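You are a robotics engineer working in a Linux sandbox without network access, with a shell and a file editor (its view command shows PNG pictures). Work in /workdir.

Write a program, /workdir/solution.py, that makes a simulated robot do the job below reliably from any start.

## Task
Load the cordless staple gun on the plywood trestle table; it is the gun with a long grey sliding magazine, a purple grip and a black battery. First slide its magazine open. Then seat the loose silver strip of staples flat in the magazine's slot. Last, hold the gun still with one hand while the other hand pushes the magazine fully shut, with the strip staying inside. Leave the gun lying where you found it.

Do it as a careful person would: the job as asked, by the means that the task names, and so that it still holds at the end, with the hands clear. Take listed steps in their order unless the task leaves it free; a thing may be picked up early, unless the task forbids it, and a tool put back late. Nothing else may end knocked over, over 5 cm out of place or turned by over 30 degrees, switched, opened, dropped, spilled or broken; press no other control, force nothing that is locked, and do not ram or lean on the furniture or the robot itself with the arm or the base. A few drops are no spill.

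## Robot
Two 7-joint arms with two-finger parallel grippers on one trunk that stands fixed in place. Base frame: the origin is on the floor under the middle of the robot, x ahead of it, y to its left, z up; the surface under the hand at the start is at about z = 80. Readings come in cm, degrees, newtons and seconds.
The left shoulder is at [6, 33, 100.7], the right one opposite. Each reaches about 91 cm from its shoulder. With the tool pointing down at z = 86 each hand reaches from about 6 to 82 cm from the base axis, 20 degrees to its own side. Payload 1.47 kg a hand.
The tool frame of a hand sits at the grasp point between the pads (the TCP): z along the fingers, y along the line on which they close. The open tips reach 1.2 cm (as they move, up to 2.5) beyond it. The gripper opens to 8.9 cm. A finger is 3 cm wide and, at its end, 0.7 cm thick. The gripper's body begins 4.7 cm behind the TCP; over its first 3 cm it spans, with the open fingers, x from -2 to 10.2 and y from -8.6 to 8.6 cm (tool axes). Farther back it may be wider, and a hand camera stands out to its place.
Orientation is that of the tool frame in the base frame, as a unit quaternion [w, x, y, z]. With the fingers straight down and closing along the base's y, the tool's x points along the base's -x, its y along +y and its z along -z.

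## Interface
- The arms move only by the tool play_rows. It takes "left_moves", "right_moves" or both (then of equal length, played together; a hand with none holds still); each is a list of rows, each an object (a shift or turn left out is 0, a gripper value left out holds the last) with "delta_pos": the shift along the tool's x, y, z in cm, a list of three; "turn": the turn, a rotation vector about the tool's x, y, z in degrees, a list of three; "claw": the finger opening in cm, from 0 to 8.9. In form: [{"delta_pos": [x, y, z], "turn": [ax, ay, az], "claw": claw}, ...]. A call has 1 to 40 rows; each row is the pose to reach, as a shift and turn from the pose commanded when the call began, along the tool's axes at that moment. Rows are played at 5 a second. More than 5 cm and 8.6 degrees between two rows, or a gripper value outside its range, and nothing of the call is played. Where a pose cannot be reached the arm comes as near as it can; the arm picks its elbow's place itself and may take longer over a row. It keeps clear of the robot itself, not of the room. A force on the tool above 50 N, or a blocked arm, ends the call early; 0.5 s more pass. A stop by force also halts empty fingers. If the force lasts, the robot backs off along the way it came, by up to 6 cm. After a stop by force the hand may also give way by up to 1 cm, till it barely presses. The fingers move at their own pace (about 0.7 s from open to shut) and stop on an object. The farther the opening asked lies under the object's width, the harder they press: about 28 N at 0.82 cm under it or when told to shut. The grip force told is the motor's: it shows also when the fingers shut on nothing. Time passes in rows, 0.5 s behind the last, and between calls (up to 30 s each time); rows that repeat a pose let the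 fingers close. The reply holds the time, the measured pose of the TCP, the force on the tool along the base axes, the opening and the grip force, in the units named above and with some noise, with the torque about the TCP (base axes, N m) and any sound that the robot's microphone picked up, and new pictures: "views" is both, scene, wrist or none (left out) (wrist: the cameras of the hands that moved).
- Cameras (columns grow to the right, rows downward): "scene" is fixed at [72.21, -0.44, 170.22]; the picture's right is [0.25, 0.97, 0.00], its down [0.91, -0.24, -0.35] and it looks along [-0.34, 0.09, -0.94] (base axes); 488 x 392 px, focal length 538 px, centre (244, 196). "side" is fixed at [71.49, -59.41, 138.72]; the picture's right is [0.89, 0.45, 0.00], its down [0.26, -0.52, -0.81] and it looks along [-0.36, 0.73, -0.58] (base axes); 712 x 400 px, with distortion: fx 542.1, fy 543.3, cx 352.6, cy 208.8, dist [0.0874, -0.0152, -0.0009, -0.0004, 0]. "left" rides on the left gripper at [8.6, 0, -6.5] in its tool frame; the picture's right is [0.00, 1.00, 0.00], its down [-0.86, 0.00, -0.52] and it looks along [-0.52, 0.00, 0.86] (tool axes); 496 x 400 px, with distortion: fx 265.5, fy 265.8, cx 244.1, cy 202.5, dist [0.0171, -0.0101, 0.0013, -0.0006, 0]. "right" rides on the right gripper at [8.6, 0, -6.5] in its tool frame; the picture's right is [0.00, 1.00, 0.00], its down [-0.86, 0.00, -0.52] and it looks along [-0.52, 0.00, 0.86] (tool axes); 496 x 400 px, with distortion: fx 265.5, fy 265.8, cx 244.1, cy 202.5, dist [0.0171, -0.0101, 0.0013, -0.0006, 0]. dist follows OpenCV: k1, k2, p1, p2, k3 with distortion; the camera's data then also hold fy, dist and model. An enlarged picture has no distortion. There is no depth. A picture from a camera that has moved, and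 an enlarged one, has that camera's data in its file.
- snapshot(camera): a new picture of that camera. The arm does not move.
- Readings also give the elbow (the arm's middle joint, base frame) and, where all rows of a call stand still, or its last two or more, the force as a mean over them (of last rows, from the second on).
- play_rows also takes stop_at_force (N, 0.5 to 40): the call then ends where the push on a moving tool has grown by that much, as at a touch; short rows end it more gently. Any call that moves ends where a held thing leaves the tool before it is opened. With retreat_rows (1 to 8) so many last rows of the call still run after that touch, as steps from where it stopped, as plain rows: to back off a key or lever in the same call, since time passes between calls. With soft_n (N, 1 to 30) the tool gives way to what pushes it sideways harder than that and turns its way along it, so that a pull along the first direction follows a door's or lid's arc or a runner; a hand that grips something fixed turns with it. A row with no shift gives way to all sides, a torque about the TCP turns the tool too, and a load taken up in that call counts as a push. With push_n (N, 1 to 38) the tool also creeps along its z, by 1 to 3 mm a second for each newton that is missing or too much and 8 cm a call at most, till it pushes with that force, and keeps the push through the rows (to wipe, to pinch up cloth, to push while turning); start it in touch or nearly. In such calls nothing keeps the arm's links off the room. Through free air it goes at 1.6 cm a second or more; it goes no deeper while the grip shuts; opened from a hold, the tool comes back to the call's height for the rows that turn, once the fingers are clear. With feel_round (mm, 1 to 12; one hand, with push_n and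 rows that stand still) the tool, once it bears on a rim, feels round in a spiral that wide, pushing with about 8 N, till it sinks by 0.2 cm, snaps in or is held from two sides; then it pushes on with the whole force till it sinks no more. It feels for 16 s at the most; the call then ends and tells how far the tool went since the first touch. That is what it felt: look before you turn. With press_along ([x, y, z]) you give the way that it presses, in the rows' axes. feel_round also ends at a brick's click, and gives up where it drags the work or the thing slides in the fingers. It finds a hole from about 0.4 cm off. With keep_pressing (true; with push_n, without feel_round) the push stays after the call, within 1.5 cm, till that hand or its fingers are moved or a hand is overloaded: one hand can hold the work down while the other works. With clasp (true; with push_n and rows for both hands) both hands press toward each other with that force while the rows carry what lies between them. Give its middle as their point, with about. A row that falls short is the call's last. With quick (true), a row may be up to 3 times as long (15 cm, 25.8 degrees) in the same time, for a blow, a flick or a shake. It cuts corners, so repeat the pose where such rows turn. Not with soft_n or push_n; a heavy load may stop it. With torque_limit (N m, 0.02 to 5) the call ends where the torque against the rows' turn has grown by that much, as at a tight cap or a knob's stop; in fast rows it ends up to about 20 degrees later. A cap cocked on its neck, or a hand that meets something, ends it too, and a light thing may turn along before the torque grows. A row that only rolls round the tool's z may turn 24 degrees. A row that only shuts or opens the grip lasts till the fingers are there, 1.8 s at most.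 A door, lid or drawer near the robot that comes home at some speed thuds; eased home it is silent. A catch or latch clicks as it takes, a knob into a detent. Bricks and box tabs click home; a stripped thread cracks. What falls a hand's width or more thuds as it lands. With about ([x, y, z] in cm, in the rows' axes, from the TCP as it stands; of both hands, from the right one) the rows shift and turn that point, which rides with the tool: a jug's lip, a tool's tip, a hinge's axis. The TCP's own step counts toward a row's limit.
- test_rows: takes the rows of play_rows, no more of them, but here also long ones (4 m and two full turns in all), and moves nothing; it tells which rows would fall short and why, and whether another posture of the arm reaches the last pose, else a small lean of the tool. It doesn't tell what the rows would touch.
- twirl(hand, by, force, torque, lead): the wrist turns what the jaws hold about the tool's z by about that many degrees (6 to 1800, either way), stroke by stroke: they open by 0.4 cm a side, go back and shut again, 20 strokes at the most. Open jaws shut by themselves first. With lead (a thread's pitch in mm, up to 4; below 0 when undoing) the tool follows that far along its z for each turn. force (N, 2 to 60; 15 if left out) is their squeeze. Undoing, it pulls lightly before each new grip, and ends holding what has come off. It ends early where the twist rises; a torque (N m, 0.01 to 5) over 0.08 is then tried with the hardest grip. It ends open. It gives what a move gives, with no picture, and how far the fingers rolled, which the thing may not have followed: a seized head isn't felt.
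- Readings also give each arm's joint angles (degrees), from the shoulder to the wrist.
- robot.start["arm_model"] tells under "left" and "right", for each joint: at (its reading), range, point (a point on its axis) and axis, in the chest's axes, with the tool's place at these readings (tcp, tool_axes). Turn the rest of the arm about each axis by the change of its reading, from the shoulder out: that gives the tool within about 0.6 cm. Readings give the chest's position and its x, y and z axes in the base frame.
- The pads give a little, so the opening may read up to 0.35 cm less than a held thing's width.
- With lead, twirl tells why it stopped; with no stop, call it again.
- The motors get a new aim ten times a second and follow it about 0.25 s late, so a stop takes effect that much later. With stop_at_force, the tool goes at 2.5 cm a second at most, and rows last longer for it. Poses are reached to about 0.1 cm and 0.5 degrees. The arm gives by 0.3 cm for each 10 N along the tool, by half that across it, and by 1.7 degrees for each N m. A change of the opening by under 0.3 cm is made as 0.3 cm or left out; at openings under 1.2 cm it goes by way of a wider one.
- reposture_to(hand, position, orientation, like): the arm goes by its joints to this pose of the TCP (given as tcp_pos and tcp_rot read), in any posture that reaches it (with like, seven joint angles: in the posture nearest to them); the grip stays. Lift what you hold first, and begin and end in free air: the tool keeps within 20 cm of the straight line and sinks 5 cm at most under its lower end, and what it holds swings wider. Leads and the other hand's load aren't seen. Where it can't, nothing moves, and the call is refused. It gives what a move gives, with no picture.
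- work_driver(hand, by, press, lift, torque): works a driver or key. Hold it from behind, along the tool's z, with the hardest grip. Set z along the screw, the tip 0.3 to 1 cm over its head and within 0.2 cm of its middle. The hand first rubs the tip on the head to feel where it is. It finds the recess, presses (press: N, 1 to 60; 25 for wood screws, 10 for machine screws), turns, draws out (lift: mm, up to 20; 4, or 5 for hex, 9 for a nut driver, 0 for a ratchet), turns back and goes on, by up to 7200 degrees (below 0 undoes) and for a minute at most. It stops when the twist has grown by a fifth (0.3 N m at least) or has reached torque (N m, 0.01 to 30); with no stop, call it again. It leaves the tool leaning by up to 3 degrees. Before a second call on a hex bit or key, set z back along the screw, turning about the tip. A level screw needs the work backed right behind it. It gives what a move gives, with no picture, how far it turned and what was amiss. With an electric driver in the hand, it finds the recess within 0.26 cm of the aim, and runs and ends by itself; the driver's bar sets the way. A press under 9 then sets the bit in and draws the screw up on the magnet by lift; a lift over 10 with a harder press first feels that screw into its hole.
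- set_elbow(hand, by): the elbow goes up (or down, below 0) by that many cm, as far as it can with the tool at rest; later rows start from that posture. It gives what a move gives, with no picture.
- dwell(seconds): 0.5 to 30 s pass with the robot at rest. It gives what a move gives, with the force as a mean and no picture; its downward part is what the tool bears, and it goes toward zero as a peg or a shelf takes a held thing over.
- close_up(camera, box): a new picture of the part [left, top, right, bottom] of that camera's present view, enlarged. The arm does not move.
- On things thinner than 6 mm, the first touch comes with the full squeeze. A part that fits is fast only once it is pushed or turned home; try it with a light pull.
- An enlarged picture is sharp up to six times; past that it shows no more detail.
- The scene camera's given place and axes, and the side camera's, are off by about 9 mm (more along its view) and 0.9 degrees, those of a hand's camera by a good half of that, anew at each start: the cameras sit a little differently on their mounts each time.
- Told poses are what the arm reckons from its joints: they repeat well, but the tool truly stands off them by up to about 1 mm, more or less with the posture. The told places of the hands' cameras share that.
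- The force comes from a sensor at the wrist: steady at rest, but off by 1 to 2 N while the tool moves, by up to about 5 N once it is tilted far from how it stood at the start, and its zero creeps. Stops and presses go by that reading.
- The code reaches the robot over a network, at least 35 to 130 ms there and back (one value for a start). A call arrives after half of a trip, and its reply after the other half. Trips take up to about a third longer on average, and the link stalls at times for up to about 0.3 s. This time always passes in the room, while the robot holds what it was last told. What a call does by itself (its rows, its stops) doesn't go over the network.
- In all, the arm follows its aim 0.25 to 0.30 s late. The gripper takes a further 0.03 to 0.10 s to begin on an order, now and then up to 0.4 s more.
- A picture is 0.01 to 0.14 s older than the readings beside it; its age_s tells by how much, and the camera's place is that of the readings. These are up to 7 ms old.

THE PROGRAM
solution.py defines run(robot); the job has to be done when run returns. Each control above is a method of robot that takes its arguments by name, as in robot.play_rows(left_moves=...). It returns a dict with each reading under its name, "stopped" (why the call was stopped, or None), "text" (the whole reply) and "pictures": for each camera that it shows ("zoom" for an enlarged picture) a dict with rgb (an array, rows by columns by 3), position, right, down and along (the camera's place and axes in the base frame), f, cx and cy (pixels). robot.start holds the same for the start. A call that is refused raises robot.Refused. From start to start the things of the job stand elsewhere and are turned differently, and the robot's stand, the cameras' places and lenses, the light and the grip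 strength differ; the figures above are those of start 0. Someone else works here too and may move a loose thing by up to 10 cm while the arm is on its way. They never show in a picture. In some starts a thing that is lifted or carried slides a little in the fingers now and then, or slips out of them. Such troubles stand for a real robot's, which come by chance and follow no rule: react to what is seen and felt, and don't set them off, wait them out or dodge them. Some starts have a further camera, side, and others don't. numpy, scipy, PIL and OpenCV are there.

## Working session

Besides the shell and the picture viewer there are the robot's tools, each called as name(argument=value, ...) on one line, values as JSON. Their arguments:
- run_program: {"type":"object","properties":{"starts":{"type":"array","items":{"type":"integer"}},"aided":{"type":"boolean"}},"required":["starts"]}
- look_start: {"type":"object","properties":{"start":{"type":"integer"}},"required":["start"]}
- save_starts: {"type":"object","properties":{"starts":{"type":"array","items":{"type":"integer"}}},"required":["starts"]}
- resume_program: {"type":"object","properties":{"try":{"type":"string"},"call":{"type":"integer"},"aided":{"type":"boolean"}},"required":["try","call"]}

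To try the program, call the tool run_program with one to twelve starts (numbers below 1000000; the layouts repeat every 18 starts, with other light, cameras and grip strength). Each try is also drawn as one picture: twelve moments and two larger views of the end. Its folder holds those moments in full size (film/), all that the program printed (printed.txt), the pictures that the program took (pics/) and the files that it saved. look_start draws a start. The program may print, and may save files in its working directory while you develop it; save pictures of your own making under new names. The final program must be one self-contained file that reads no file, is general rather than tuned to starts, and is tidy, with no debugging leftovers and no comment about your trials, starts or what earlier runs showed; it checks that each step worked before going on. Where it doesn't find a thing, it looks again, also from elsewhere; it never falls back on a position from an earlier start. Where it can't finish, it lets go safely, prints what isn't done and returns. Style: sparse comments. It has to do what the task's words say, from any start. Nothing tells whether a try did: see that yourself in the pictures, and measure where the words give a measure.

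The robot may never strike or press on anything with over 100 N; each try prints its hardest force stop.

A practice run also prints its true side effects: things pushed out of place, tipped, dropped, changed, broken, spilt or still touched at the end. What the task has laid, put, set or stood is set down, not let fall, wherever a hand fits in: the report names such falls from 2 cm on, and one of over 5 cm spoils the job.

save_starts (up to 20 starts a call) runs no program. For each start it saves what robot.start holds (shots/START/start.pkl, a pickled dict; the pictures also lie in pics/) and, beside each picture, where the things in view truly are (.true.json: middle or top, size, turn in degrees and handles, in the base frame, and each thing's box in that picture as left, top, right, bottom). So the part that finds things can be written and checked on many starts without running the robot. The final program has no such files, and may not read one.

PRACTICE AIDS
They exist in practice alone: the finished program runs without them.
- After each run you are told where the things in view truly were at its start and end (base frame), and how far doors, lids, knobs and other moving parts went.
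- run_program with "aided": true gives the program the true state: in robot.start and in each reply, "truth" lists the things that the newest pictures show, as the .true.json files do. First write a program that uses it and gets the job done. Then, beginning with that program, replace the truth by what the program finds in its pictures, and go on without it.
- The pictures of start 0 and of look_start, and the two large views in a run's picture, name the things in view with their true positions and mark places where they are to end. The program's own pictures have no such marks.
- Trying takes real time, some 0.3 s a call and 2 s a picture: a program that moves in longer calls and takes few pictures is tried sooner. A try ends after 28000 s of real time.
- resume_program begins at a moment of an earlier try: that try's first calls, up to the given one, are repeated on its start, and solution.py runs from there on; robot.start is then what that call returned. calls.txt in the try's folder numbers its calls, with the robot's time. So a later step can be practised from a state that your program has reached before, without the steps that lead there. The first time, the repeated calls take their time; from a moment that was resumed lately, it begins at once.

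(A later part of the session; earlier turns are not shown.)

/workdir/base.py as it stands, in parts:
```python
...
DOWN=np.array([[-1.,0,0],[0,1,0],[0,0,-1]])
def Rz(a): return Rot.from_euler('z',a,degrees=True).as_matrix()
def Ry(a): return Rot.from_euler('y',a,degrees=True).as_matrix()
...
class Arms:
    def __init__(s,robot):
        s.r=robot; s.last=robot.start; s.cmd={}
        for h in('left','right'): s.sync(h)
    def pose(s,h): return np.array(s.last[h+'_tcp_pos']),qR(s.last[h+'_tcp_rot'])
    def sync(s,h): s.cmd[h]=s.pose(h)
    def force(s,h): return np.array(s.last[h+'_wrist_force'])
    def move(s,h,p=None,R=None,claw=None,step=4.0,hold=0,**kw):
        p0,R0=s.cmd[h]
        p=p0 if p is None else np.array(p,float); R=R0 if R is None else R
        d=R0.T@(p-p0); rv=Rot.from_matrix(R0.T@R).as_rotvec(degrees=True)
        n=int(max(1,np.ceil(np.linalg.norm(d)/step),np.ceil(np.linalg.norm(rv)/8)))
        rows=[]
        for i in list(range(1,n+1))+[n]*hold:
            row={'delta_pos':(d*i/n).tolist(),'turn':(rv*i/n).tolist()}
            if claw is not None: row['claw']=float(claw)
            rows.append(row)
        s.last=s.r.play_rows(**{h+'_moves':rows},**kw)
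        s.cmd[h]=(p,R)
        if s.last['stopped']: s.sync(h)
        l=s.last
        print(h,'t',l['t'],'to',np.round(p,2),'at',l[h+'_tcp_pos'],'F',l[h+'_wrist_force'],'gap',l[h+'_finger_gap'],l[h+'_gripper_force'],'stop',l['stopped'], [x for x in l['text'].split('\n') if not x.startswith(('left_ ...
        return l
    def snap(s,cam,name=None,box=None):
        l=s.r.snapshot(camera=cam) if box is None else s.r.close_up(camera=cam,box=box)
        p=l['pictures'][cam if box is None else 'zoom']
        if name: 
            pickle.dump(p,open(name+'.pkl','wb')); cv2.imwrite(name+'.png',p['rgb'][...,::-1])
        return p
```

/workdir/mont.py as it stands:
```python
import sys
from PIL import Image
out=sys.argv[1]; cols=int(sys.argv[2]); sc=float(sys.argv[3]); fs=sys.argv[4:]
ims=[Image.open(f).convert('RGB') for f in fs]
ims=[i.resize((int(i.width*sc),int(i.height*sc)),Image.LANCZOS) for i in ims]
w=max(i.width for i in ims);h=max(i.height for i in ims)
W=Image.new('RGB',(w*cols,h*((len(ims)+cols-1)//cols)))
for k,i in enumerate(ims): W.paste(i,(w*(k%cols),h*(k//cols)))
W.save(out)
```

View /workdir/pics/m.png

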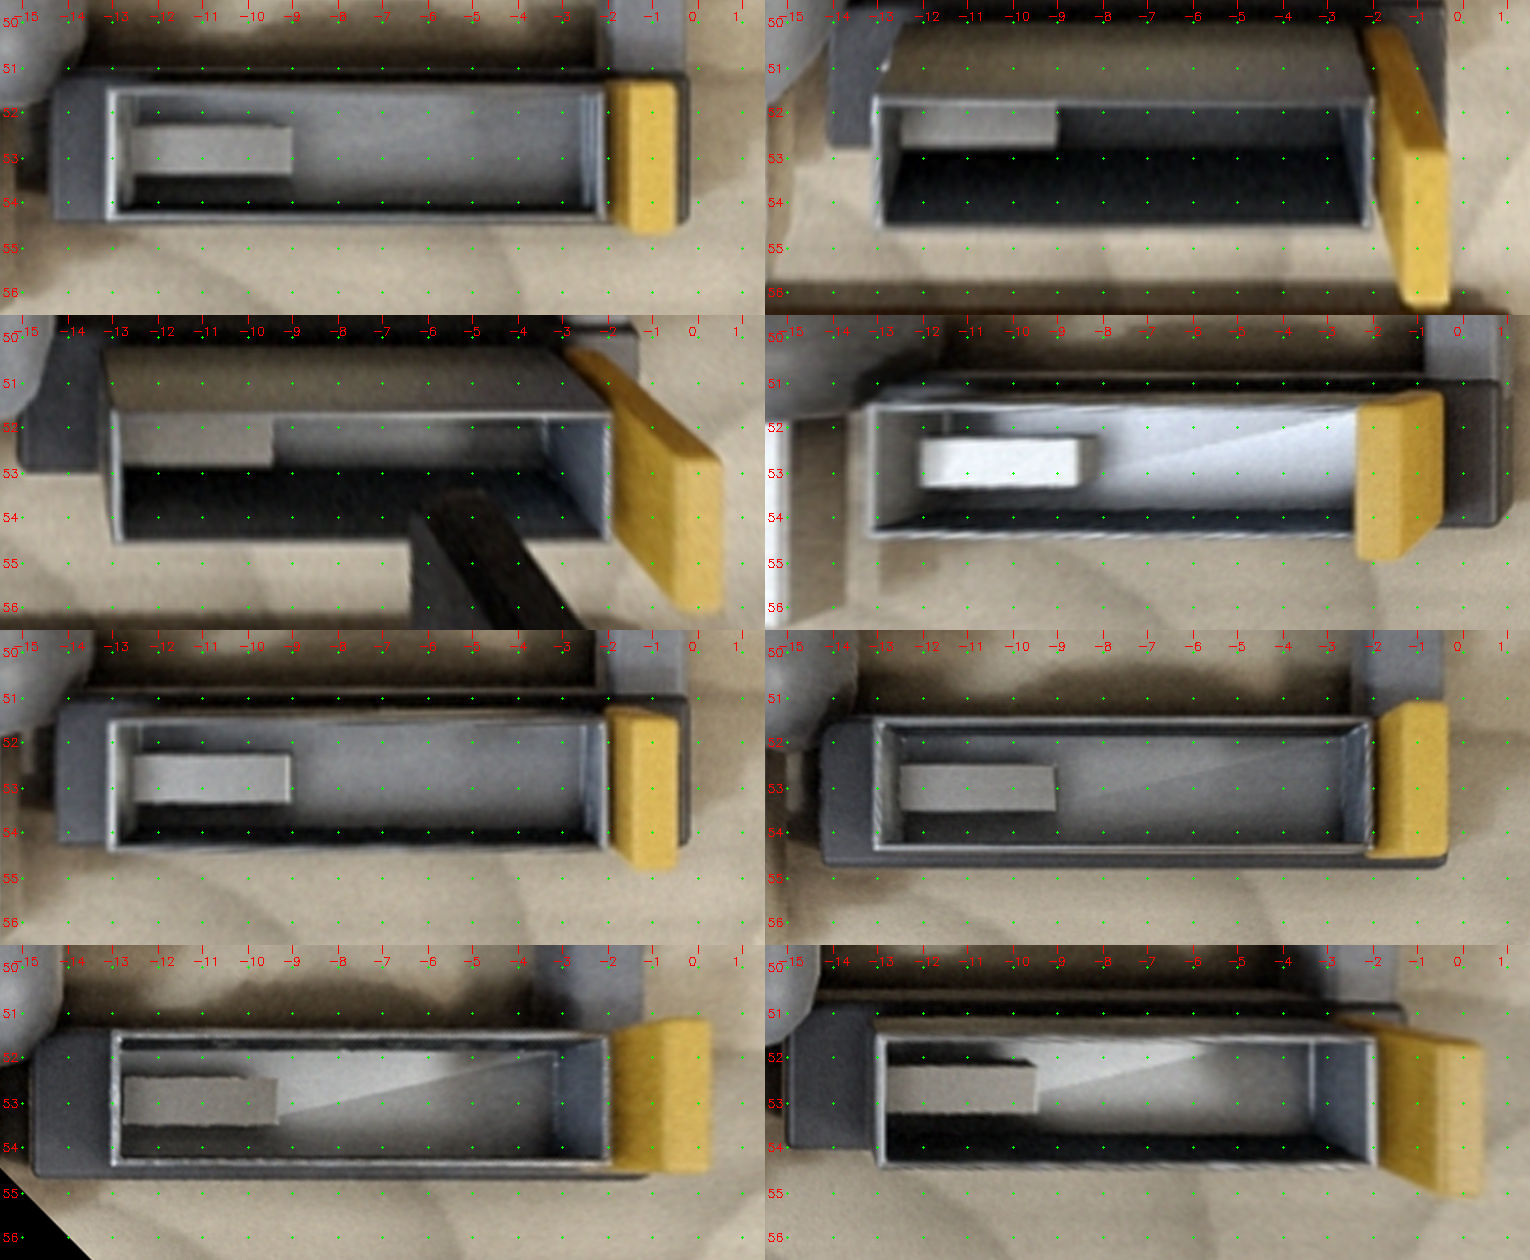

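```bash
cd /workdir; python3 - <<'E'
s=open('base.py').read()
s=s.replace("if s.last['stopped']: s.sync(h)","if s.last['stopped'] or 'out of reach' in s.last['text']: s.sync(h)")
s=s.replace("'chest','t:'))])","'chest','t:')) and 'joints allow' not in x])")
s=s.replace("        if name: \n","        if cam in('left','right'): p['tool']=s.pose(cam); p['gap']=s.last[cam+'_finger_gap']\n        if name: \n")
open('base.py','w').write(s)
E
cat > e3.py <<'E'
def run(robot):
    A=Arms(robot)
    A.move('left',[48,20,84],DOWN)
    for c in (8.9,6,4,2.5,1.6,1.1,0):
        A.move('left',[48,20,83.5],claw=c,hold=2)
        A.snap('left',f'f{c}')
        A.move('left',[48,20,80.5],step=.15,stop_at_force=4)
        A.move('left',hold=2)
    A.move('left',[48,20,90],claw=3)
    A.move('right',[48.5,-16.3,92],DOWN,claw=7.5)
    A.move('right',[48.5,-16.3,83.5],step=1,stop_at_force=10)
    A.move('right',claw=4,hold=2)
    A.snap('right','r1')
    A.move('left',[52.9,-1.3,91])
    A.snap('left','l1')
    A.snap('side','s1',box=[200,100,500,400])
    A.move('left',[52.9,-1.3,87.2],step=.5,stop_at_force=5)
    A.move('left',claw=1.4,hold=2)
    A.snap('side','s2',box=[200,100,500,400])
    for dy in (.2,.4,.6,.8,1,1.3,1.6,2,3,5,8,10,10.6,11,11.4):
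        A.move('left',[52.9,-1.3+dy,87.2],step=.5,hold=2)
        print('   R',A.last['right_wrist_force'],A.last['right_tcp_pos'])
    A.move('left',claw=3,hold=1)
    A.move('left',[52.9,9.7,92])
    A.snap('side','s3',box=[300,180,500,380])
    A.move('left',[52.9,5,92],Rz(90)@DOWN)
    A.snap('left','l2')
E
cat base.py e3.py > solution.py
```

```text
(no output)
```

run_program(starts=[0], aided=true)

```text
start 0: the program ran to its end; ended at 81 s after 60 calls; force stops 0; side effects: stapler is still touched; picture: runs/004_start0/film.png
truly, at the start (base frame, cm): staple gun magazine middle [52.9, -5.7, 83.3], slid to 0.0 (shut 0.0, open 11.0); staple strip middle [62.7, 20.3, 80.4], turned 5.0 degrees; staple gun magazine top [52.9, -7.5, 82.5], turned 90.0 degrees; staple gun middle [47.2, -9.6, 82.6], turned -180.0 degrees; staple gun battery release catch middle [41.1, 4.4, 85.2], turned to -0.0 degrees (shut 0.0, open 10.0); seam roller wheel middle [40.0, 33.0, 81.9], turned to 0.0 degrees (shut 0.0, open 360.0); staple gun trigger middle [44.0, -12.0, 82.2], slid to -0.0 (shut 0.0, open 0.7); staple gun battery middle [41.1, 3.4, 82.6], turned -180.0 degrees; stapler safety nose middle [56.3, -18.2, 82.6], slid to -0.0 (shut 0.0, open 0.8); blistered cork panel middle [55.0, 45.0, 80.7], turned 90.0 degrees; seam roller middle [37.9, 46.3, 81.5], turned 90.0 degrees; blue underlay piece middle [67.0, -9.0, 81.9], turned 90.0 degrees; plywood subfloor panel middle [67.0, -9.0, 80.9], turned 90.0 degrees
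truly, at the end (base frame, cm): staple gun magazine middle [52.7, 5.4, 83.3], slid to 10.46 (shut 0.0, open 11.0); staple strip middle [62.7, 20.3, 80.4], turned 5.0 degrees; staple gun magazine top [52.7, 3.7, 82.5], turned 90.0 degrees; staple gun middle [47.0, -9.0, 82.6], turned -180.0 degrees; staple gun trigger middle [43.9, -11.4, 82.2], slid to -0.0 (shut 0.0, open 0.7); stapler safety nose middle [56.2, -17.5, 82.6], slid to -0.0 (shut 0.0, open 0.8); staple gun battery release catch middle [40.9, 5.1, 85.2], turned to -0.0 degrees (shut 0.0, open 10.0); staple gun battery middle [40.9, 4.1, 82.6], turned -180.0 degrees; blue underlay piece middle [67.0, -9.0, 81.9], turned 90.0 degrees; plywood subfloor panel middle [67.0, -9.0, 80.9], turned 90.0 degrees; seam roller wheel middle [40.0, 33.0, 81.9], turned to 0.0 degrees (shut 0.0, open 360.0); damp pine board middle [83.0, -7.0, 80.9], turned 90.0 degrees; blistered cork panel middle [55.0, 45.0, 80.7], turned 90.0 degrees; bare baseboard piece middle [72.9, 40.0, 80.6], turned 90.0 degrees
truly, parts that move: staple gun magazine slides from 0 (shut) to 110 (open) mm: 0 at the start, 0 to 104.6 on the way, 104.6 at the end; staple gun battery release catch turns from 0 (shut) to 10 (open) degrees: -0 at the start, -0 to -0 on the way, -0 at the end; seam roller wheel turns from 0 (shut) to 360 (open) degrees: 0 at the start, 0 to 0 on the way, 0 at the end; staple gun trigger slides from 0 (shut) to 7 (open) mm: -0 at the start, -0 to -0 on the way, -0 at the end; stapler safety nose slides from 0 (shut) to 8 (open) mm: -0 at the start, -0 to -0 on the way, -0 at the end
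 87.2] at [52.89, -1.01, 87.27] F [0.1, 2.6, -1.3] gap 1.44 1.6 stop None []
   R [-1.4, -4.2, 2.4] [48.46, -16.47, 83.52]
left t 56.7 to [52.9 -0.9 87.2] at [52.82, -0.89, 87.25] F [-0.3, 0.1, -0.2] gap 1.41 0.4 stop None []
   R [0.7, -3.0, 0.1] [48.48, -16.38, 83.48]
left t 57.9 to [52.9 -0.7 87.2] at [52.87, -0.72, 87.18] F [-0.1, -0.4, -0.3] gap 1.41 0.0 stop None []
   R [-1.4, -3.2, 2.3] [48.48, -16.37, 83.48]
left t 59.1 to [52.9 -0.5 87.2] at [52.82, -0.52, 87.2] F [-0.3, -0.1, -0.4] gap 1.41 0.1 stop None []
   R [-1.0, -1.6, 0.5] [48.47, -16.35, 83.47]
left t 60.3 to [52.9 -0.3 87.2] at [52.85, -0.39, 87.19] F [-0.5, -0.8, -0.3] gap 1.41 0.4 stop None []
   R [-0.7, 0.1, 0.1] [48.45, -16.32, 83.47]
left t 61.5 to [52.9  0.  87.2] at [52.78, -0.28, 87.25] F [0.3, -4.2, -1.3] gap 1.44 1.8 stop None []
   R [-0.9, 2.3, -0.1] [48.47, -16.26, 83.48]
left t 62.7 to [52.9  0.3 87.2] at [52.8, 0.23, 87.25] F [-0.8, -1.6, -0.4] gap 1.41 0.4 stop None []
   R [-1.4, 1.8, 0.0] [48.46, -16.26, 83.47]
left t 63.9 to [52.9  0.7 87.2] at [52.82, 0.67, 87.25] F [-0.3, -1.2, -0.6] gap 1.41 0.2 stop None []
   R [-1.7, 2.2, -0.1] [48.44, -16.31, 83.46]
left t 65.5 to [52.9  1.7 87.2] at [52.8, 1.68, 87.26] F [-0.2, -1.3, -0.3] gap 1.41 0.6 stop None []
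   R [-1.8, 1.8, 0.0] [48.44, -16.3, 83.46]
left t 67.5 to [52.9  3.7 87.2] at [52.81, 3.63, 87.2] F [-0.5, -1.4, -0.1] gap 1.41 1.2 stop None []
   R [-2.2, 0.7, -0.1] [48.46, -16.3, 83.46]
left t 69.8 to [52.9  6.7 87.2] at [52.86, 6.59, 87.23] F [-0.5, -1.0, -0.2] gap 1.41 0.1 stop None []
   R [-1.6, 0.8, 0.0] [48.45, -16.29, 83.47]
left t 71.6 to [52.9  8.7 87.2] at [52.86, 8.68, 87.18] F [-0.3, -1.3, -0.4] gap 1.41 0.3 stop None []
   R [-0.9, 1.4, -0.1] [48.45, -16.29, 83.47]
left t 73.0 to [52.9  9.3 87.2] at [52.83, 9.25, 87.19] F [0.1, -0.4, -0.3] gap 1.41 0.5 stop None []
   R [-2.3, 0.4, 0.0] [48.45, -16.29, 83.47]
left t 74.2 to [52.9  9.7 87.2] at [52.83, 9.63, 87.23] F [-0.7, -1.4, 0.0] gap 1.41 0.7 stop None []
   R [-1.1, 0.1, 0.0] [48.45, -16.29, 83.47]
left t 75.4 to [52.9 10.1 87.2] at [52.83, 10.06, 87.22] F [0.0, -1.1, -0.5] gap 1.41 0.2 stop None []
   R [-1.6, 1.6, 0.4] [48.45, -16.29, 83.47]
left t 76.6 to [52.9 10.1 87.2] at [52.83, 10.06, 87.22] F [-0.2, -0.2, -0.4] gap 3.0 0.1 stop None []
left t 77.6 to [52.9  9.7 92. ] at [52.82, 9.64, 92.02] F [0.2, -0.2, -0.4] gap 3.0 0.1 stop None []
left t 80.7 to [52.9  5.  92. ] at [52.79, 4.93, 92.0] F [0.0, -0.3, -1.0] gap 3.0 0.1 stop None []
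```

```bash
cd /workdir; d=$(ls -d runs/* | tail -1); cut -c1-300 $d/printed.txt; cd $d; python3 ../../mont.py ../../pics/m.png 3 1 s1.png s2.png s3.png r1.png l1.png l2.png
```

```text
left t 2.0 to [48. 20. 84.] at [48.02, 19.99, 84.0] F [-0.3, -0.3, 0.0] gap 8.88 0.1 stop None []
left t 3.2 to [48.  20.  83.5] at [48.03, 19.95, 83.44] F [-0.3, -0.3, -0.1] gap 8.88 0.1 stop None []
left t 7.3 to [48.  20.  80.5] at [48.06, 19.92, 81.23] F [-0.4, 0.3, 0.5] gap 8.88 0.1 stop stopped in row 17 (left hand): the force on the tool changed by as much as was asked; the commanded pose now lies on the row's line, as far along as the tool got ["stopped in row 17 (left hand): the force on
left t 8.5 to [48.06 19.92 81.23] at [48.05, 19.92, 81.23] F [-0.4, 0.1, 0.3] gap 8.88 0.2 stop None []
left t 9.7 to [48.  20.  83.5] at [47.95, 20.06, 83.48] F [-0.4, -0.2, -0.3] gap 5.96 0.2 stop None []
left t 12.6 to [48.  20.  80.5] at [47.99, 20.05, 82.11] F [-0.4, 0.2, 0.3] gap 5.96 0.4 stop stopped in row 11 (left hand): the force on the tool changed by as much as was asked; the commanded pose now lies on the row's line, as far along as the tool got ["stopped in row 11 (left hand): the force o
left t 13.8 to [47.99 20.05 82.11] at [47.99, 20.04, 82.11] F [-0.5, 0.2, 0.3] gap 5.96 0.2 stop None []
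left t 15.0 to [48.  20.  83.5] at [47.93, 19.98, 83.46] F [-0.5, 0.0, -0.3] gap 4.0 0.1 stop None []
left t 17.6 to [48.  20.  80.5] at [47.98, 20.01, 82.41] F [-0.5, -0.2, -0.1] gap 4.0 0.1 stop stopped in row 10 (left hand): the force on the tool changed by as much as was asked; the commanded pose now lies on the row's line, as far along as the tool got ["stopped in row 10 (left hand): the force 
left t 18.8 to [47.98 20.01 82.41] at [47.98, 20.0, 82.42] F [-0.6, -0.1, -0.2] gap 4.0 0.0 stop None []
left t 20.0 to [48.  20.  83.5] at [47.95, 19.96, 83.5] F [-0.2, -0.1, -0.4] gap 2.52 0.0 stop None []
left t 22.4 to [48.  20.  80.5] at [47.98, 19.97, 82.53] F [-0.5, 0.1, 0.3] gap 2.52 0.1 stop stopped in row 9 (left hand): the force on the tool changed by as much as was asked; the commanded pose now lies on the row's line, as far along as the tool got ["stopped in row 9 (left hand): the force on 
left t 23.6 to [47.98 19.97 82.53] at [47.99, 19.97, 82.53] F [-0.4, 0.0, -0.2] gap 2.52 0.0 stop None []
left t 24.8 to [48.  20.  83.5] at [48.0, 20.0, 83.44] F [-0.5, -0.1, -0.3] gap 1.59 0.1 stop None []
left t 27.3 to [48.  20.  80.5] at [48.04, 20.01, 82.51] F [-0.8, -0.2, 0.1] gap 1.59 0.1 stop stopped in row 9 (left hand): the force on the tool changed by as much as was asked; the commanded pose now lies on the row's line, as far along as the tool got ["stopped in row 9 (left hand): the force on
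left t 28.5 to [48.04 20.01 82.51] at [48.05, 20.02, 82.51] F [-0.5, -0.2, -0.4] gap 1.59 0.0 stop None []
left t 29.7 to [48.  20.  83.5] at [48.0, 20.0, 83.5] F [-0.1, -0.2, -0.1] gap 1.11 0.0 stop None []
left t 32.1 to [48.  20.  80.5] at [48.0, 20.04, 82.53] F [-0.2, -0.2, 0.3] gap 1.11 0.1 stop stopped in row 9 (left hand): the force on the tool changed by as much as was asked; the commanded pose now lies on the row's line, as far along as the tool got ["stopped in row 9 (left hand): the force on 
left t 33.3 to [48.   20.04 82.53] at [48.0, 20.04, 82.53] F [-0.2, -0.3, 0.0] gap 1.11 0.1 stop None []
left t 34.5 to [48.  20.  83.5] at [47.95, 19.94, 83.42] F [-0.2, 0.0, -0.4] gap 0.0 20.7 stop None []
left t 37.0 to [48.  20.  80.5] at [48.01, 20.01, 82.44] F [0.1, 0.1, 0.1] gap 0.0 20.7 stop stopped in row 9 (left hand): the force on the tool changed by as much as was asked; the commanded pose now lies on the row's line, as far along as the tool got ["stopped in row 9 (left hand): the force on t
left t 38.2 to [48.01 20.01 82.44] at [48.01, 20.01, 82.44] F [0.1, 0.0, -0.1] gap 0.0 20.7 stop None []
left t 39.3 to [48. 20. 90.] at [47.89, 19.91, 89.93] F [0.1, -0.7, -0.4] gap 3.0 0.1 stop None []
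right t 41.1 to [ 48.5 -16.3  92. ] at [48.59, -16.29, 92.01] F [0.5, -0.2, 0.4] gap 7.47 0.1 stop None []
right t 45.1 to [ 48.5 -16.3  83.5] at [48.49, -16.32, 83.46] F [0.1, 0.0, 0.1] gap 7.47 0.1 stop None []
right t 46.7 to [ 48.5 -16.3  83.5] at [48.57, -16.54, 83.54] F [0.3, -3.9, 2.1] gap 5.59 28.2 stop None []
left t 49.5 to [52.9 -1.3 91. ] at [52.81, -1.35, 91.07] F [0.1, -0.4, -0.4] gap 3.0 0.1 stop None []
left t 51.9 to [52.9 -1.3 87.2] at [52.84, -1.29, 87.26] F [-0.2, -0.1, -0.2] gap 3.0 0.1 stop None []
left t 53.5 to [52.9 -1.3 87.2] at [52.89, -1.02, 87.24] F [-0.6, 3.8, 1.0] gap 1.44 1.7 stop None []
left t 54.7 to [52.9 -1.1 87.2] at [52.89, -1.01, 87.27] F [0.1, 2.6, -1.3] gap 1.44 1.6 stop None []
   R [-1.4, -4.2, 2.4] [48.46, -16.47, 83.52]
left t 56.7 to [52.9 -0.9 87.2] at [52.82, -0.89, 87.25] F [-0.3, 0.1, -0.2] gap 1.41 0.4 stop None []
   R [0.7, -3.0, 0.1] [48.48, -16.38, 83.48]
left t 57.9 to [52.9 -0.7 87.2] at [52.87, -0.72, 87.18] F [-0.1, -0.4, -0.3] gap 1.41 0.0 stop None []
   R [-1.4, -3.2, 2.3] [48.48, -16.37, 83.48]
left t 59.1 to [52.9 -0.5 87.2] at [52.82, -0.52, 87.2] F [-0.3, -0.1, -0.4] gap 1.41 0.1 stop None []
   R [-1.0, -1.6, 0.5] [48.47, -16.35, 83.47]
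left t 60.3 to [52.9 -0.3 87.2] at [52.85, -0.39, 87.19] F [-0.5, -0.8, -0.3] gap 1.41 0.4 stop None []
   R [-0.7, 0.1, 0.1] [48.45, -16.32, 83.47]
left t 61.5 to [52.9  0.  87.2] at [52.78, -0.28, 87.25] F [0.3, -4.2, -1.3] gap 1.44 1.8 stop None []
   R [-0.9, 2.3, -0.1] [48.47, -16.26, 83.48]
left t 62.7 to [52.9  0.3 87.2] at [52.8, 0.23, 87.25] F [-0.8, -1.6, -0.4] gap 1.41 0.4 stop None []
   R [-1.4, 1.8, 0.0] [48.46, -16.26, 83.47]
left t 63.9 to [52.9  0.7 87.2] at [52.82, 0.67, 87.25] F [-0.3, -1.2, -0.6] gap 1.41 0.2 stop None []
   R [-1.7, 2.2, -0.1] [48.44, -16.31, 83.46]
left t 65.5 to [52.9  1.7 87.2] at [52.8, 1.68, 87.26] F [-0.2, -1.3, -0.3] gap 1.41 0.6 stop None []
   R [-1.8, 1.8, 0.0] [48.44, -16.3, 83.46]
left t 67.5 to [52.9  3.7 87.2] at [52.81, 3.63, 87.2] F [-0.5, -1.4, -0.1] gap 1.41 1.2 stop None []
   R [-2.2, 0.7, -0.1] [48.46, -16.3, 83.46]
left t 69.8 to [52.9  6.7 87.2] at [52.86, 6.59, 87.23] F [-0.5, -1.0, -0.2] gap 1.41 0.1 stop None []
   R [-1.6, 0.8, 0.0] [48.45, -16.29, 83.47]
left t 71.6 to [52.9  8.7 87.2] at [52.86, 8.68, 87.18] F [-0.3, -1.3, -0.4] gap 1.41 0.3 stop None []
   R [-0.9, 1.4, -0.1] [48.45, -16.29, 83.47]
left t 73.0 to [52.9  9.3 87.2] at [52.83, 9.25, 87.19] F [0.1, -0.4, -0.3] gap 1.41 0.5 stop None []
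   R [-2.3, 0.4, 0.0] [48.45, -16.29, 83.47]
left t 74.2 to [52.9  9.7 87.2] at [52.83, 9.63, 87.23] F [-0.7, -1.4, 0.0] gap 1.41 0.7 stop None []
   R [-1.1, 0.1, 0.0] [48.45, -16.29, 83.47]
left t 75.4 to [52.9 10.1 87.2] at [52.83, 10.06, 87.22] F [0.0, -1.1, -0.5] gap 1.41 0.2 stop None []
   R [-1.6, 1.6, 0.4] [48.45, -16.29, 83.47]
left t 76.6 to [52.9 10.1 87.2] at [52.83, 10.06, 87.22] F [-0.2, -0.2, -0.4] gap 3.0 0.1 stop None []
left t 77.6 to [52.9  9.7 92. ] at [52.82, 9.64, 92.02] F [0.2, -0.2, -0.4] gap 3.0 0.1 stop None []
left t 80.7 to [52.9  5.  92. ] at [52.79, 4.93, 92.0] F [0.0, -0.3, -1.0] gap 3.0 0.1 stop None []
```

View /workdir/pics/m.png

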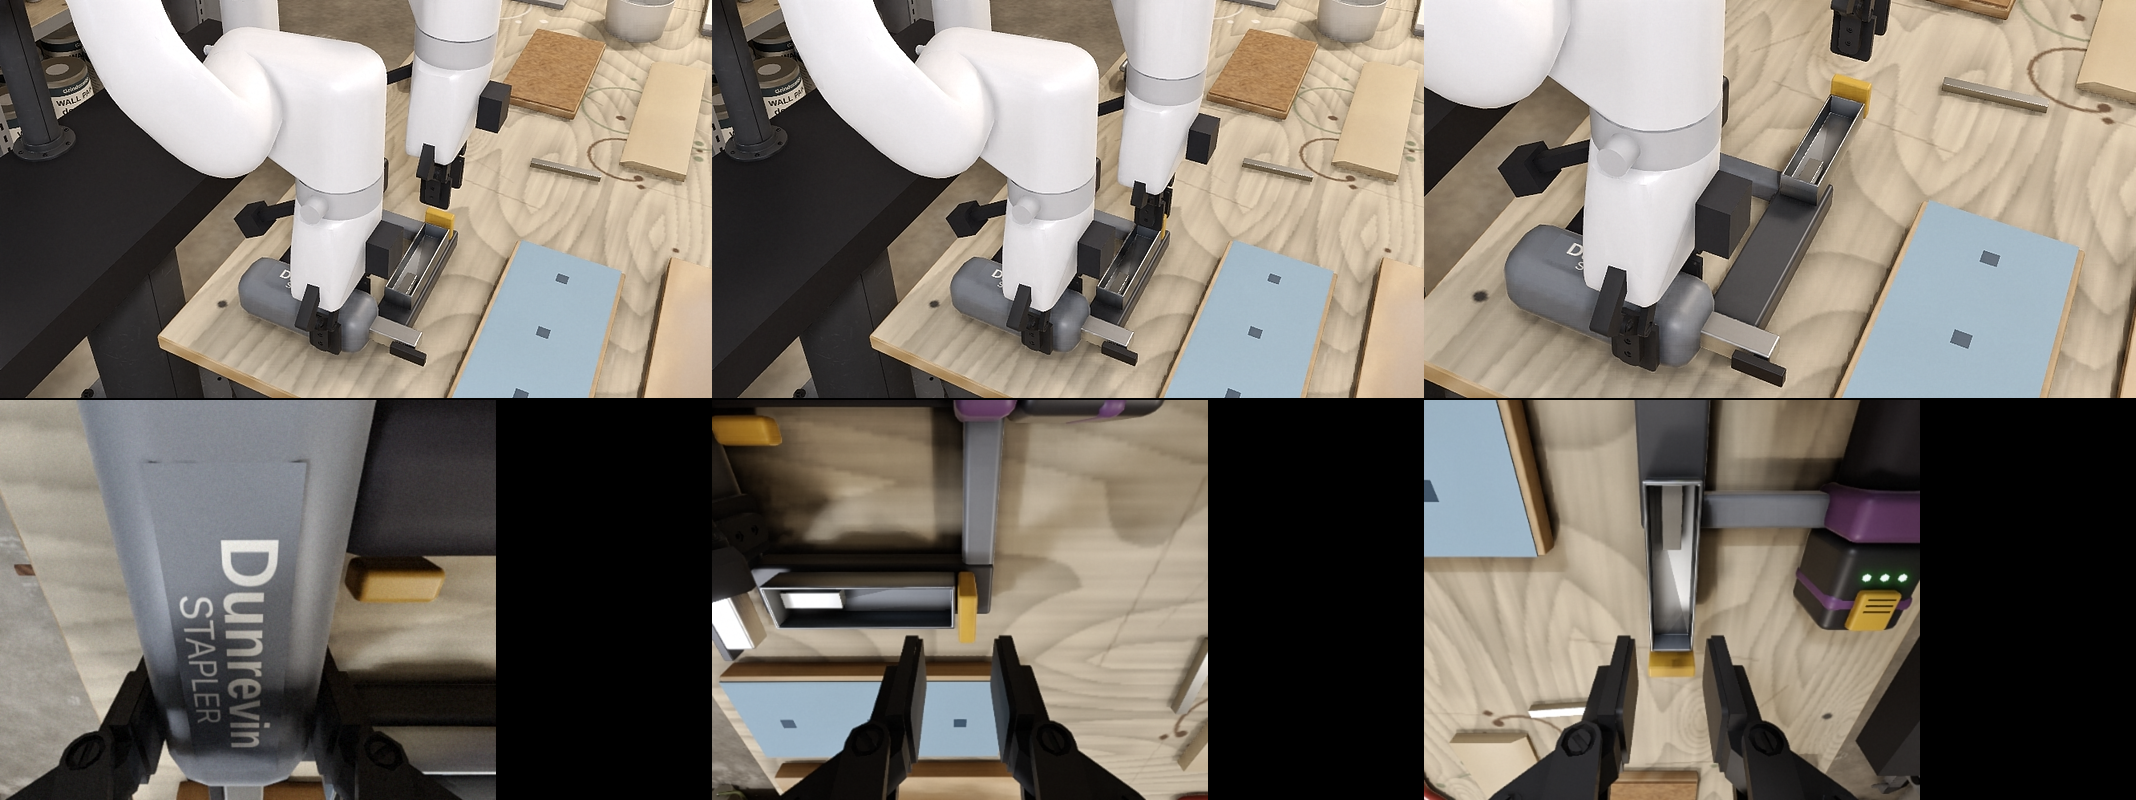

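```bash
cd /workdir; python3 - <<'E'
s=open('base.py').read()
s=s.replace("'stop',l['stopped'],","'stop',bool(l['stopped']),").replace("[x for x in l['text']","[x[:90] for x in l['text']")
s=s.replace("    def force(s,h)","    def T(s):\n        return {t['name']+('#top' if 'top' in t else ''):t for t in s.last['truth']}\n    def force(s,h)")
open('base.py','w').write(s)
E
cat > e4.py <<'E'
def run(robot):
    A=Arms(robot)
    A.move('right',claw=7.5,hold=1)
    A.move('right',[48.5,-16.3,92]);A.move('right',[40,-28,100])
    A.move('left',[62.7,20.3,90],Rz(5)@DOWN,claw=3)
    A.snap('left','p0')
    A.move('left',[62.7,20.3,82.85],step=2)
    A.snap('left','p1')
    A.move('left',claw=0.3,hold=2)
    A.snap('left','p2')
    A.move('left',[62.7,20.3,90],step=2)
    A.snap('left','p3')
    A.move('left',[52.7,3.7,90],Rz(90)@DOWN)
    A.snap('left','p4')
    A.move('left',[52.7,3.7,87.5],step=1)
    A.snap('left','p5')
    A.move('left',[52.7,3.7,85],step=.15,stop_at_force=3)
    A.snap('left','p6')
    A.snap('side','s1',box=[370,200,480,320])
    print(A.T().get('staple strip'))
    p=A.pose('left')[0]
    A.move('left',p+[0,0,.1])
    A.move('left',claw=1.6,hold=2)
    A.snap('left','p7')
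    A.move('left',p+[0,0,5])
    A.snap('left','p8')
    A.snap('side','s2',box=[370,200,480,320])
    print(A.T().get('staple strip'))
E
cat base.py e4.py > solution.py
```

```text
(no output)
```

resume_program(try="004_start0", call=60, aided=true)

```text
start 0: the program ran to its end; ended at 102 s after 24 calls; force stops 0; side effects: none; picture: runs/005_start0/film.png
truly, at the start (base frame, cm): staple gun magazine middle [52.9, -5.7, 83.3], slid to 0.0 (shut 0.0, open 11.0); staple strip middle [62.7, 20.3, 80.4], turned 5.0 degrees; staple gun magazine top [52.9, -7.5, 82.5], turned 90.0 degrees; staple gun middle [47.2, -9.6, 82.6], turned -180.0 degrees; staple gun battery release catch middle [41.1, 4.4, 85.2], turned to -0.0 degrees (shut 0.0, open 10.0); seam roller wheel middle [40.0, 33.0, 81.9], turned to 0.0 degrees (shut 0.0, open 360.0); staple gun trigger middle [44.0, -12.0, 82.2], slid to -0.0 (shut 0.0, open 0.7); staple gun battery middle [41.1, 3.4, 82.6], turned -180.0 degrees; stapler safety nose middle [56.3, -18.2, 82.6], slid to -0.0 (shut 0.0, open 0.8); blistered cork panel middle [55.0, 45.0, 80.7], turned 90.0 degrees; seam roller middle [37.9, 46.3, 81.5], turned 90.0 degrees; blue underlay piece middle [67.0, -9.0, 81.9], turned 90.0 degrees; plywood subfloor panel middle [67.0, -9.0, 80.9], turned 90.0 degrees
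truly, at the end (base frame, cm): staple gun magazine middle [52.7, 5.4, 83.3], slid to 10.46 (shut 0.0, open 11.0); staple strip middle [52.7, 3.6, 83.1], turned 97.0 degrees; staple gun magazine top [52.7, 3.7, 82.5], turned 90.0 degrees; staple gun middle [47.0, -9.0, 82.6], turned -180.0 degrees; staple gun battery release catch middle [40.9, 5.1, 85.2], turned to -0.0 degrees (shut 0.0, open 10.0); staple gun battery middle [40.9, 4.1, 82.6], turned -180.0 degrees; staple gun trigger middle [43.9, -11.4, 82.2], slid to -0.0 (shut 0.0, open 0.7); blue underlay piece middle [67.0, -9.0, 81.9], turned 90.0 degrees; plywood subfloor panel middle [67.0, -9.0, 80.9], turned 90.0 degrees; stapler safety nose middle [56.2, -17.5, 82.6], slid to -0.0 (shut 0.0, open 0.8); seam roller wheel middle [40.0, 33.0, 81.9], turned to 0.0 degrees (shut 0.0, open 360.0); damp pine board middle [83.0, -7.0, 80.9], turned 90.0 degrees; blistered cork panel middle [55.0, 45.0, 80.7], turned 90.0 degrees; bare baseboard piece middle [72.9, 40.0, 80.6], turned 90.0 degrees
truly, parts that move: staple gun magazine slides from 0 (shut) to 110 (open) mm: 0 at the start, 0 to 104.6 on the way, 104.6 at the end; staple gun battery release catch turns from 0 (shut) to 10 (open) degrees: -0 at the start, -0 to -0 on the way, -0 at the end; seam roller wheel turns from 0 (shut) to 360 (open) degrees: 0 at the start, 0 to 0 on the way, 0 at the end; staple gun trigger slides from 0 (shut) to 7 (open) mm: -0 at the start, -0 to -0 on the way, -0 at the end; stapler safety nose slides from 0 (shut) to 8 (open) mm: -0 at the start, -0 to -0 on the way, -0 at the end
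right t 82.0 to [ 48.47 -16.33  83.47] at [48.52, -16.32, 83.51] F [0.4, -0.4, 0.2] gap 7.47 0.0 stop False []
right t 83.2 to [ 48.5 -16.3  92. ] at [48.53, -16.27, 92.04] F [-0.2, -0.1, -0.3] gap 7.47 0.0 stop False []
right t 84.8 to [ 40. -28. 100.] at [39.94, -27.92, 99.98] F [0.3, -0.2, -0.3] gap 7.47 0.0 stop False []
left t 87.5 to [62.7 20.3 90. ] at [62.8, 20.31, 89.99] F [-0.4, -0.3, -0.1] gap 3.0 0.1 stop False []
left t 89.0 to [62.7  20.3  82.85] at [62.78, 20.17, 82.77] F [-0.5, -0.5, -0.6] gap 3.0 0.1 stop False []
left t 90.7 to [62.7  20.3  82.85] at [62.79, 20.26, 82.8] F [-0.2, -0.7, -0.3] gap 1.11 21.5 stop False []
left t 92.2 to [62.7 20.3 90. ] at [62.86, 20.28, 89.99] F [-0.3, -0.3, -1.0] gap 1.11 21.8 stop False []
left t 95.0 to [52.7  3.7 90. ] at [52.78, 3.76, 89.98] F [-0.2, 0.2, -0.4] gap 1.07 21.3 stop False []
left t 96.3 to [52.7  3.7 87.5] at [52.72, 3.71, 87.47] F [-0.2, -0.3, -0.3] gap 1.07 21.3 stop False []
left t 98.3 to [52.7  3.7 85. ] at [52.73, 3.69, 86.81] F [-0.2, -0.1, -0.5] gap 1.07 22.2 stop True ['stopped in row 7 (left hand): the force on the tool changed by as much as was asked; the c']
{'name': 'staple strip', 'centre': [52.8, 3.6, 84.3], 'size': [9.0, 1.1, 0.8], 'yaw': 90.0, 'tilt': 0, 'foot_top_z': [83.9, 84.7]}
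left t 99.3 to [52.73  3.69 86.91] at [52.71, 3.73, 86.89] F [-0.1, -0.2, -0.3] gap 1.07 21.4 stop False []
left t 100.7 to [52.73  3.69 86.91] at [52.71, 3.72, 86.89] F [-0.2, -0.1, -0.1] gap 1.59 0.0 stop False []
left t 101.9 to [52.73  3.69 91.81] at [52.74, 3.72, 91.77] F [0.0, -0.1, -0.1] gap 1.59 0.0 stop False []
{'name': 'staple strip', 'centre': [52.7, 3.6, 83.1], 'size': [9.0, 1.1, 0.8], 'yaw': 97.0, 'tilt': 0, 'foot_top_z': [82.7, 83.5]}
```

```bash
cd /workdir; d=$(ls -d runs/* | tail -1); cd $d; python3 ../../mont.py ../../pics/m.png 4 1 p0.png p1.png p2.png p3.png p4.png p5.png p6.png p7.png p8.png s1.png s2.png
```

```text
(no output)
```

View /workdir/pics/m.png

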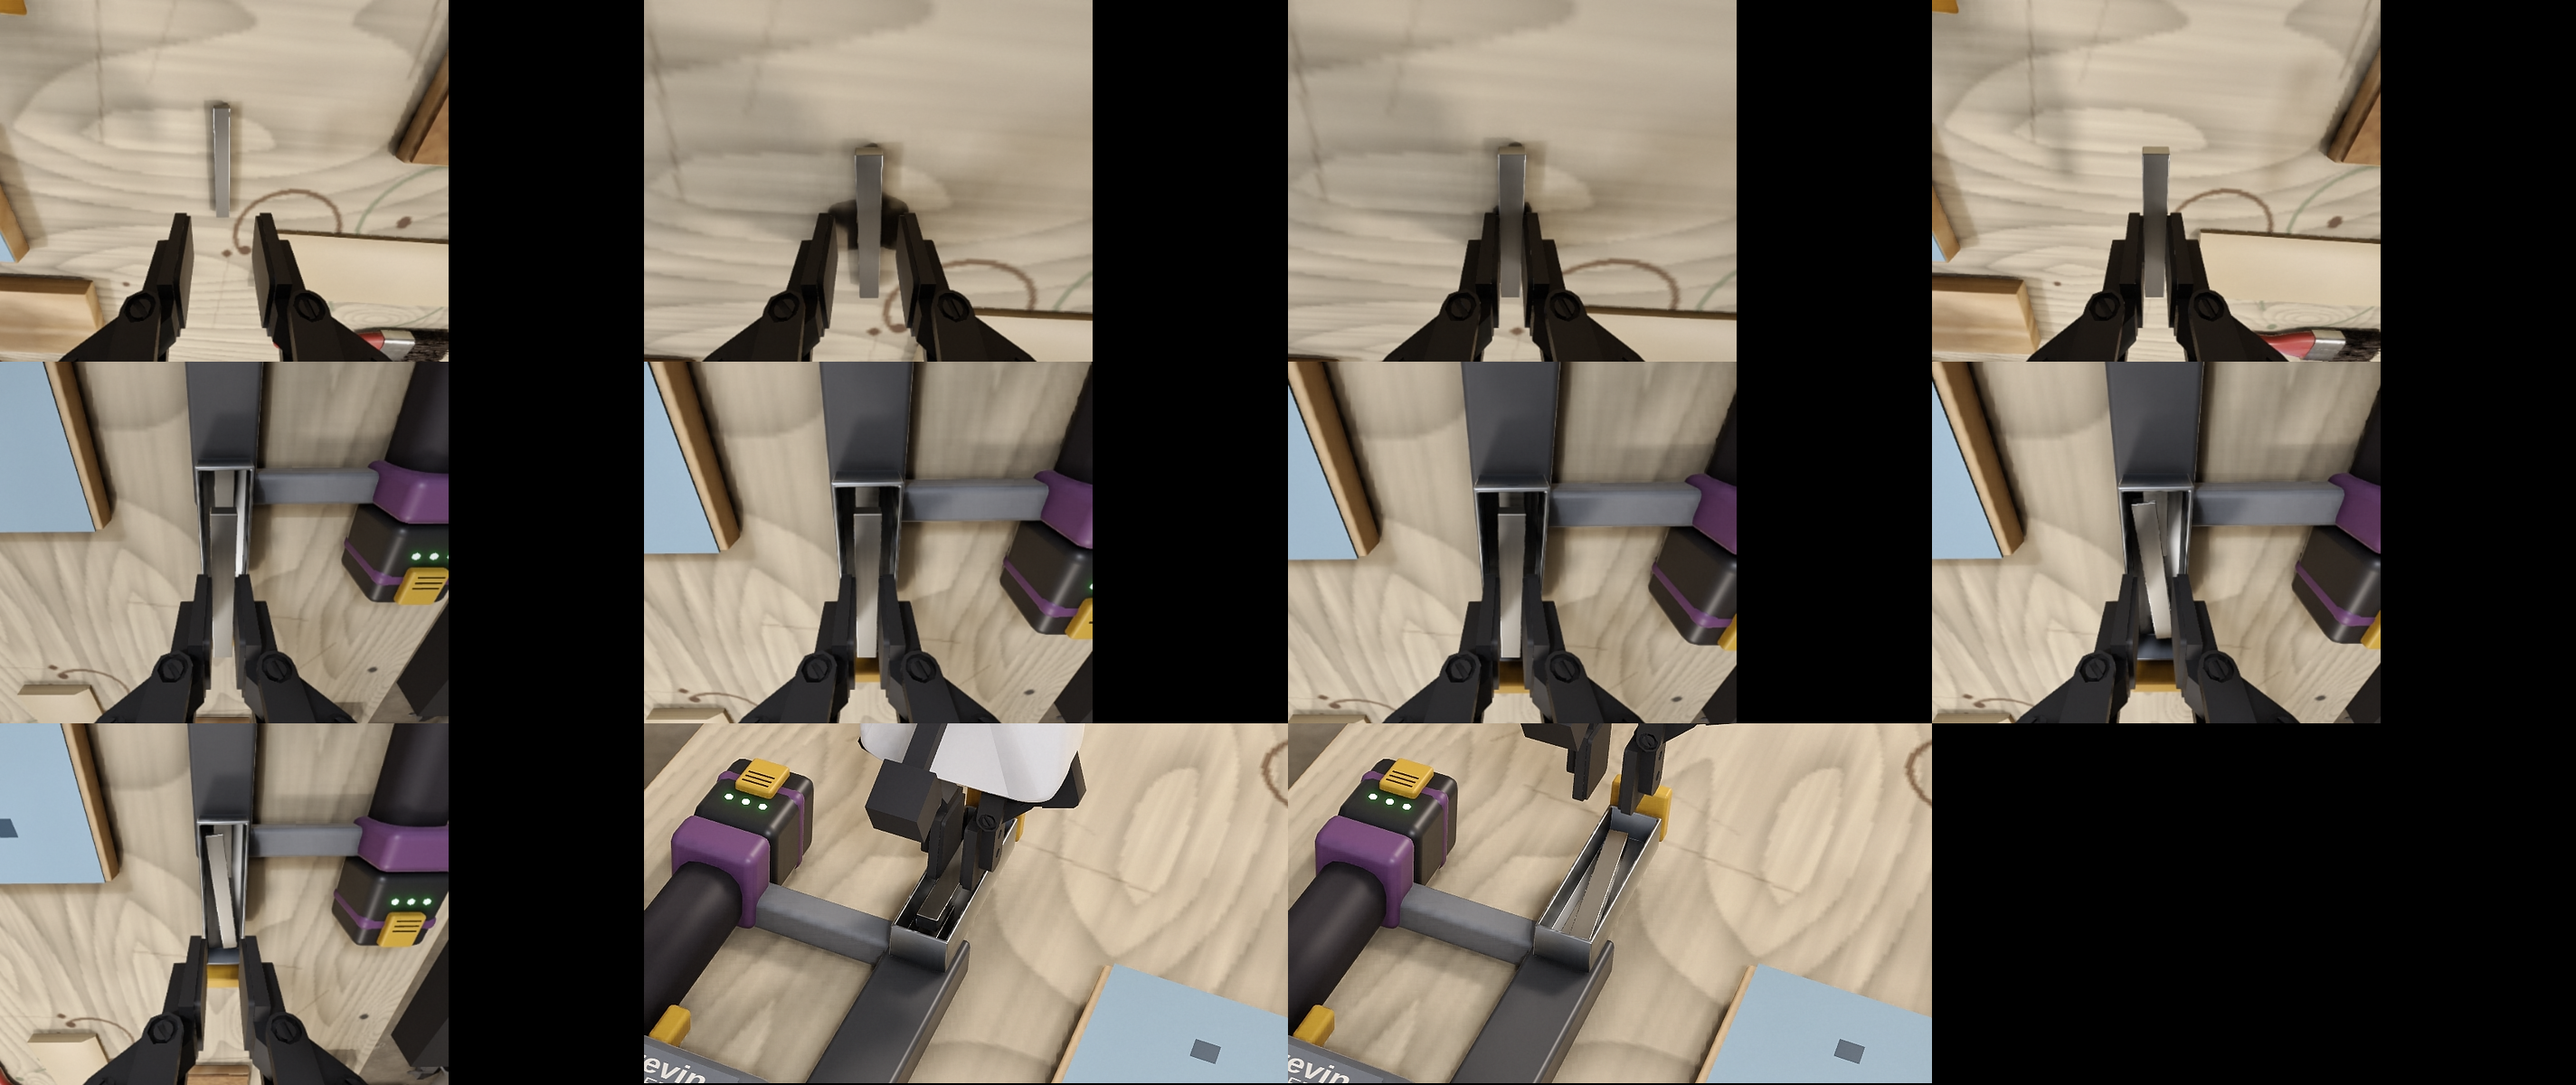

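```bash
cd /workdir; python3 - <<'E'
s=open('base.py').read()
s=s.replace("        print(h,'t'","        if not s.quiet: print(h,'t'").replace("s.cmd={}","s.cmd={}; s.quiet=False")
open('base.py','w').write(s)
E
cat > e5.py <<'E'
def run(robot):
    A=Arms(robot); A.quiet=True
    def st():
        A.snap('left'); t=A.T()['staple strip']; return np.array(t['centre']),t['yaw'],t['tilt']
    A.move('left',[62.7,20.3,90],Rz(5)@DOWN,claw=3)
    c,yaw,_=st()
    for name,grip,rel,tipz,off,tilt,h in [('a',.3,1.6,.3,0,0,1.2),('b',.9,1.6,.3,0,0,1.2),('c',.3,3,.3,0,0,1.2),('d',.3,1.4,.3,0,0,1.2),('e',.3,1.6,.5,0,0,1.),('f',.3,1.6,.3,2.5,10,1.25),('g',.3,1.6,.3,-2.5,-10,1.25),('h',.3,1.6,.3,1.5,0,1.2)]:
      for k in range(3):
        R=Rz((yaw+45)%180-45)@DOWN; u=-R[:,0]
        p=np.array([c[0],c[1],82.52+tipz])-u*off
        A.move('left',p+[0,0,2],R,claw=3)
        A.move('left',p,step=1,hold=1)
        A.move('left',claw=grip,hold=2)
        gf=A.last['left_gripper_force']
        A.move('left',p+[0,0,3])
        R=Rz(60+k*7)@DOWN; u=-R[:,0]
        R2=R@Ry(-tilt)
        tip=np.array([52,20,80+tipz+h])-u*off
        A.move('left',tip-R2[:,2]*2.52+[0,0,2],R2)
        A.move('left',tip-R2[:,2]*2.52,step=1,hold=1)
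        c0,y0,t0=st(); foot=A.T()['staple strip']['foot_top_z']
        A.move('left',claw=rel,hold=2)
        c,yaw,t1=st()
        print(name,gf,foot,t0,'->',np.round(R.T@(c-c0),1),yaw-y0,t1)
        A.move('left',A.cmd['left'][0]+[0,0,3])
E
cat base.py e5.py > solution.py
```

```text
(no output)
```

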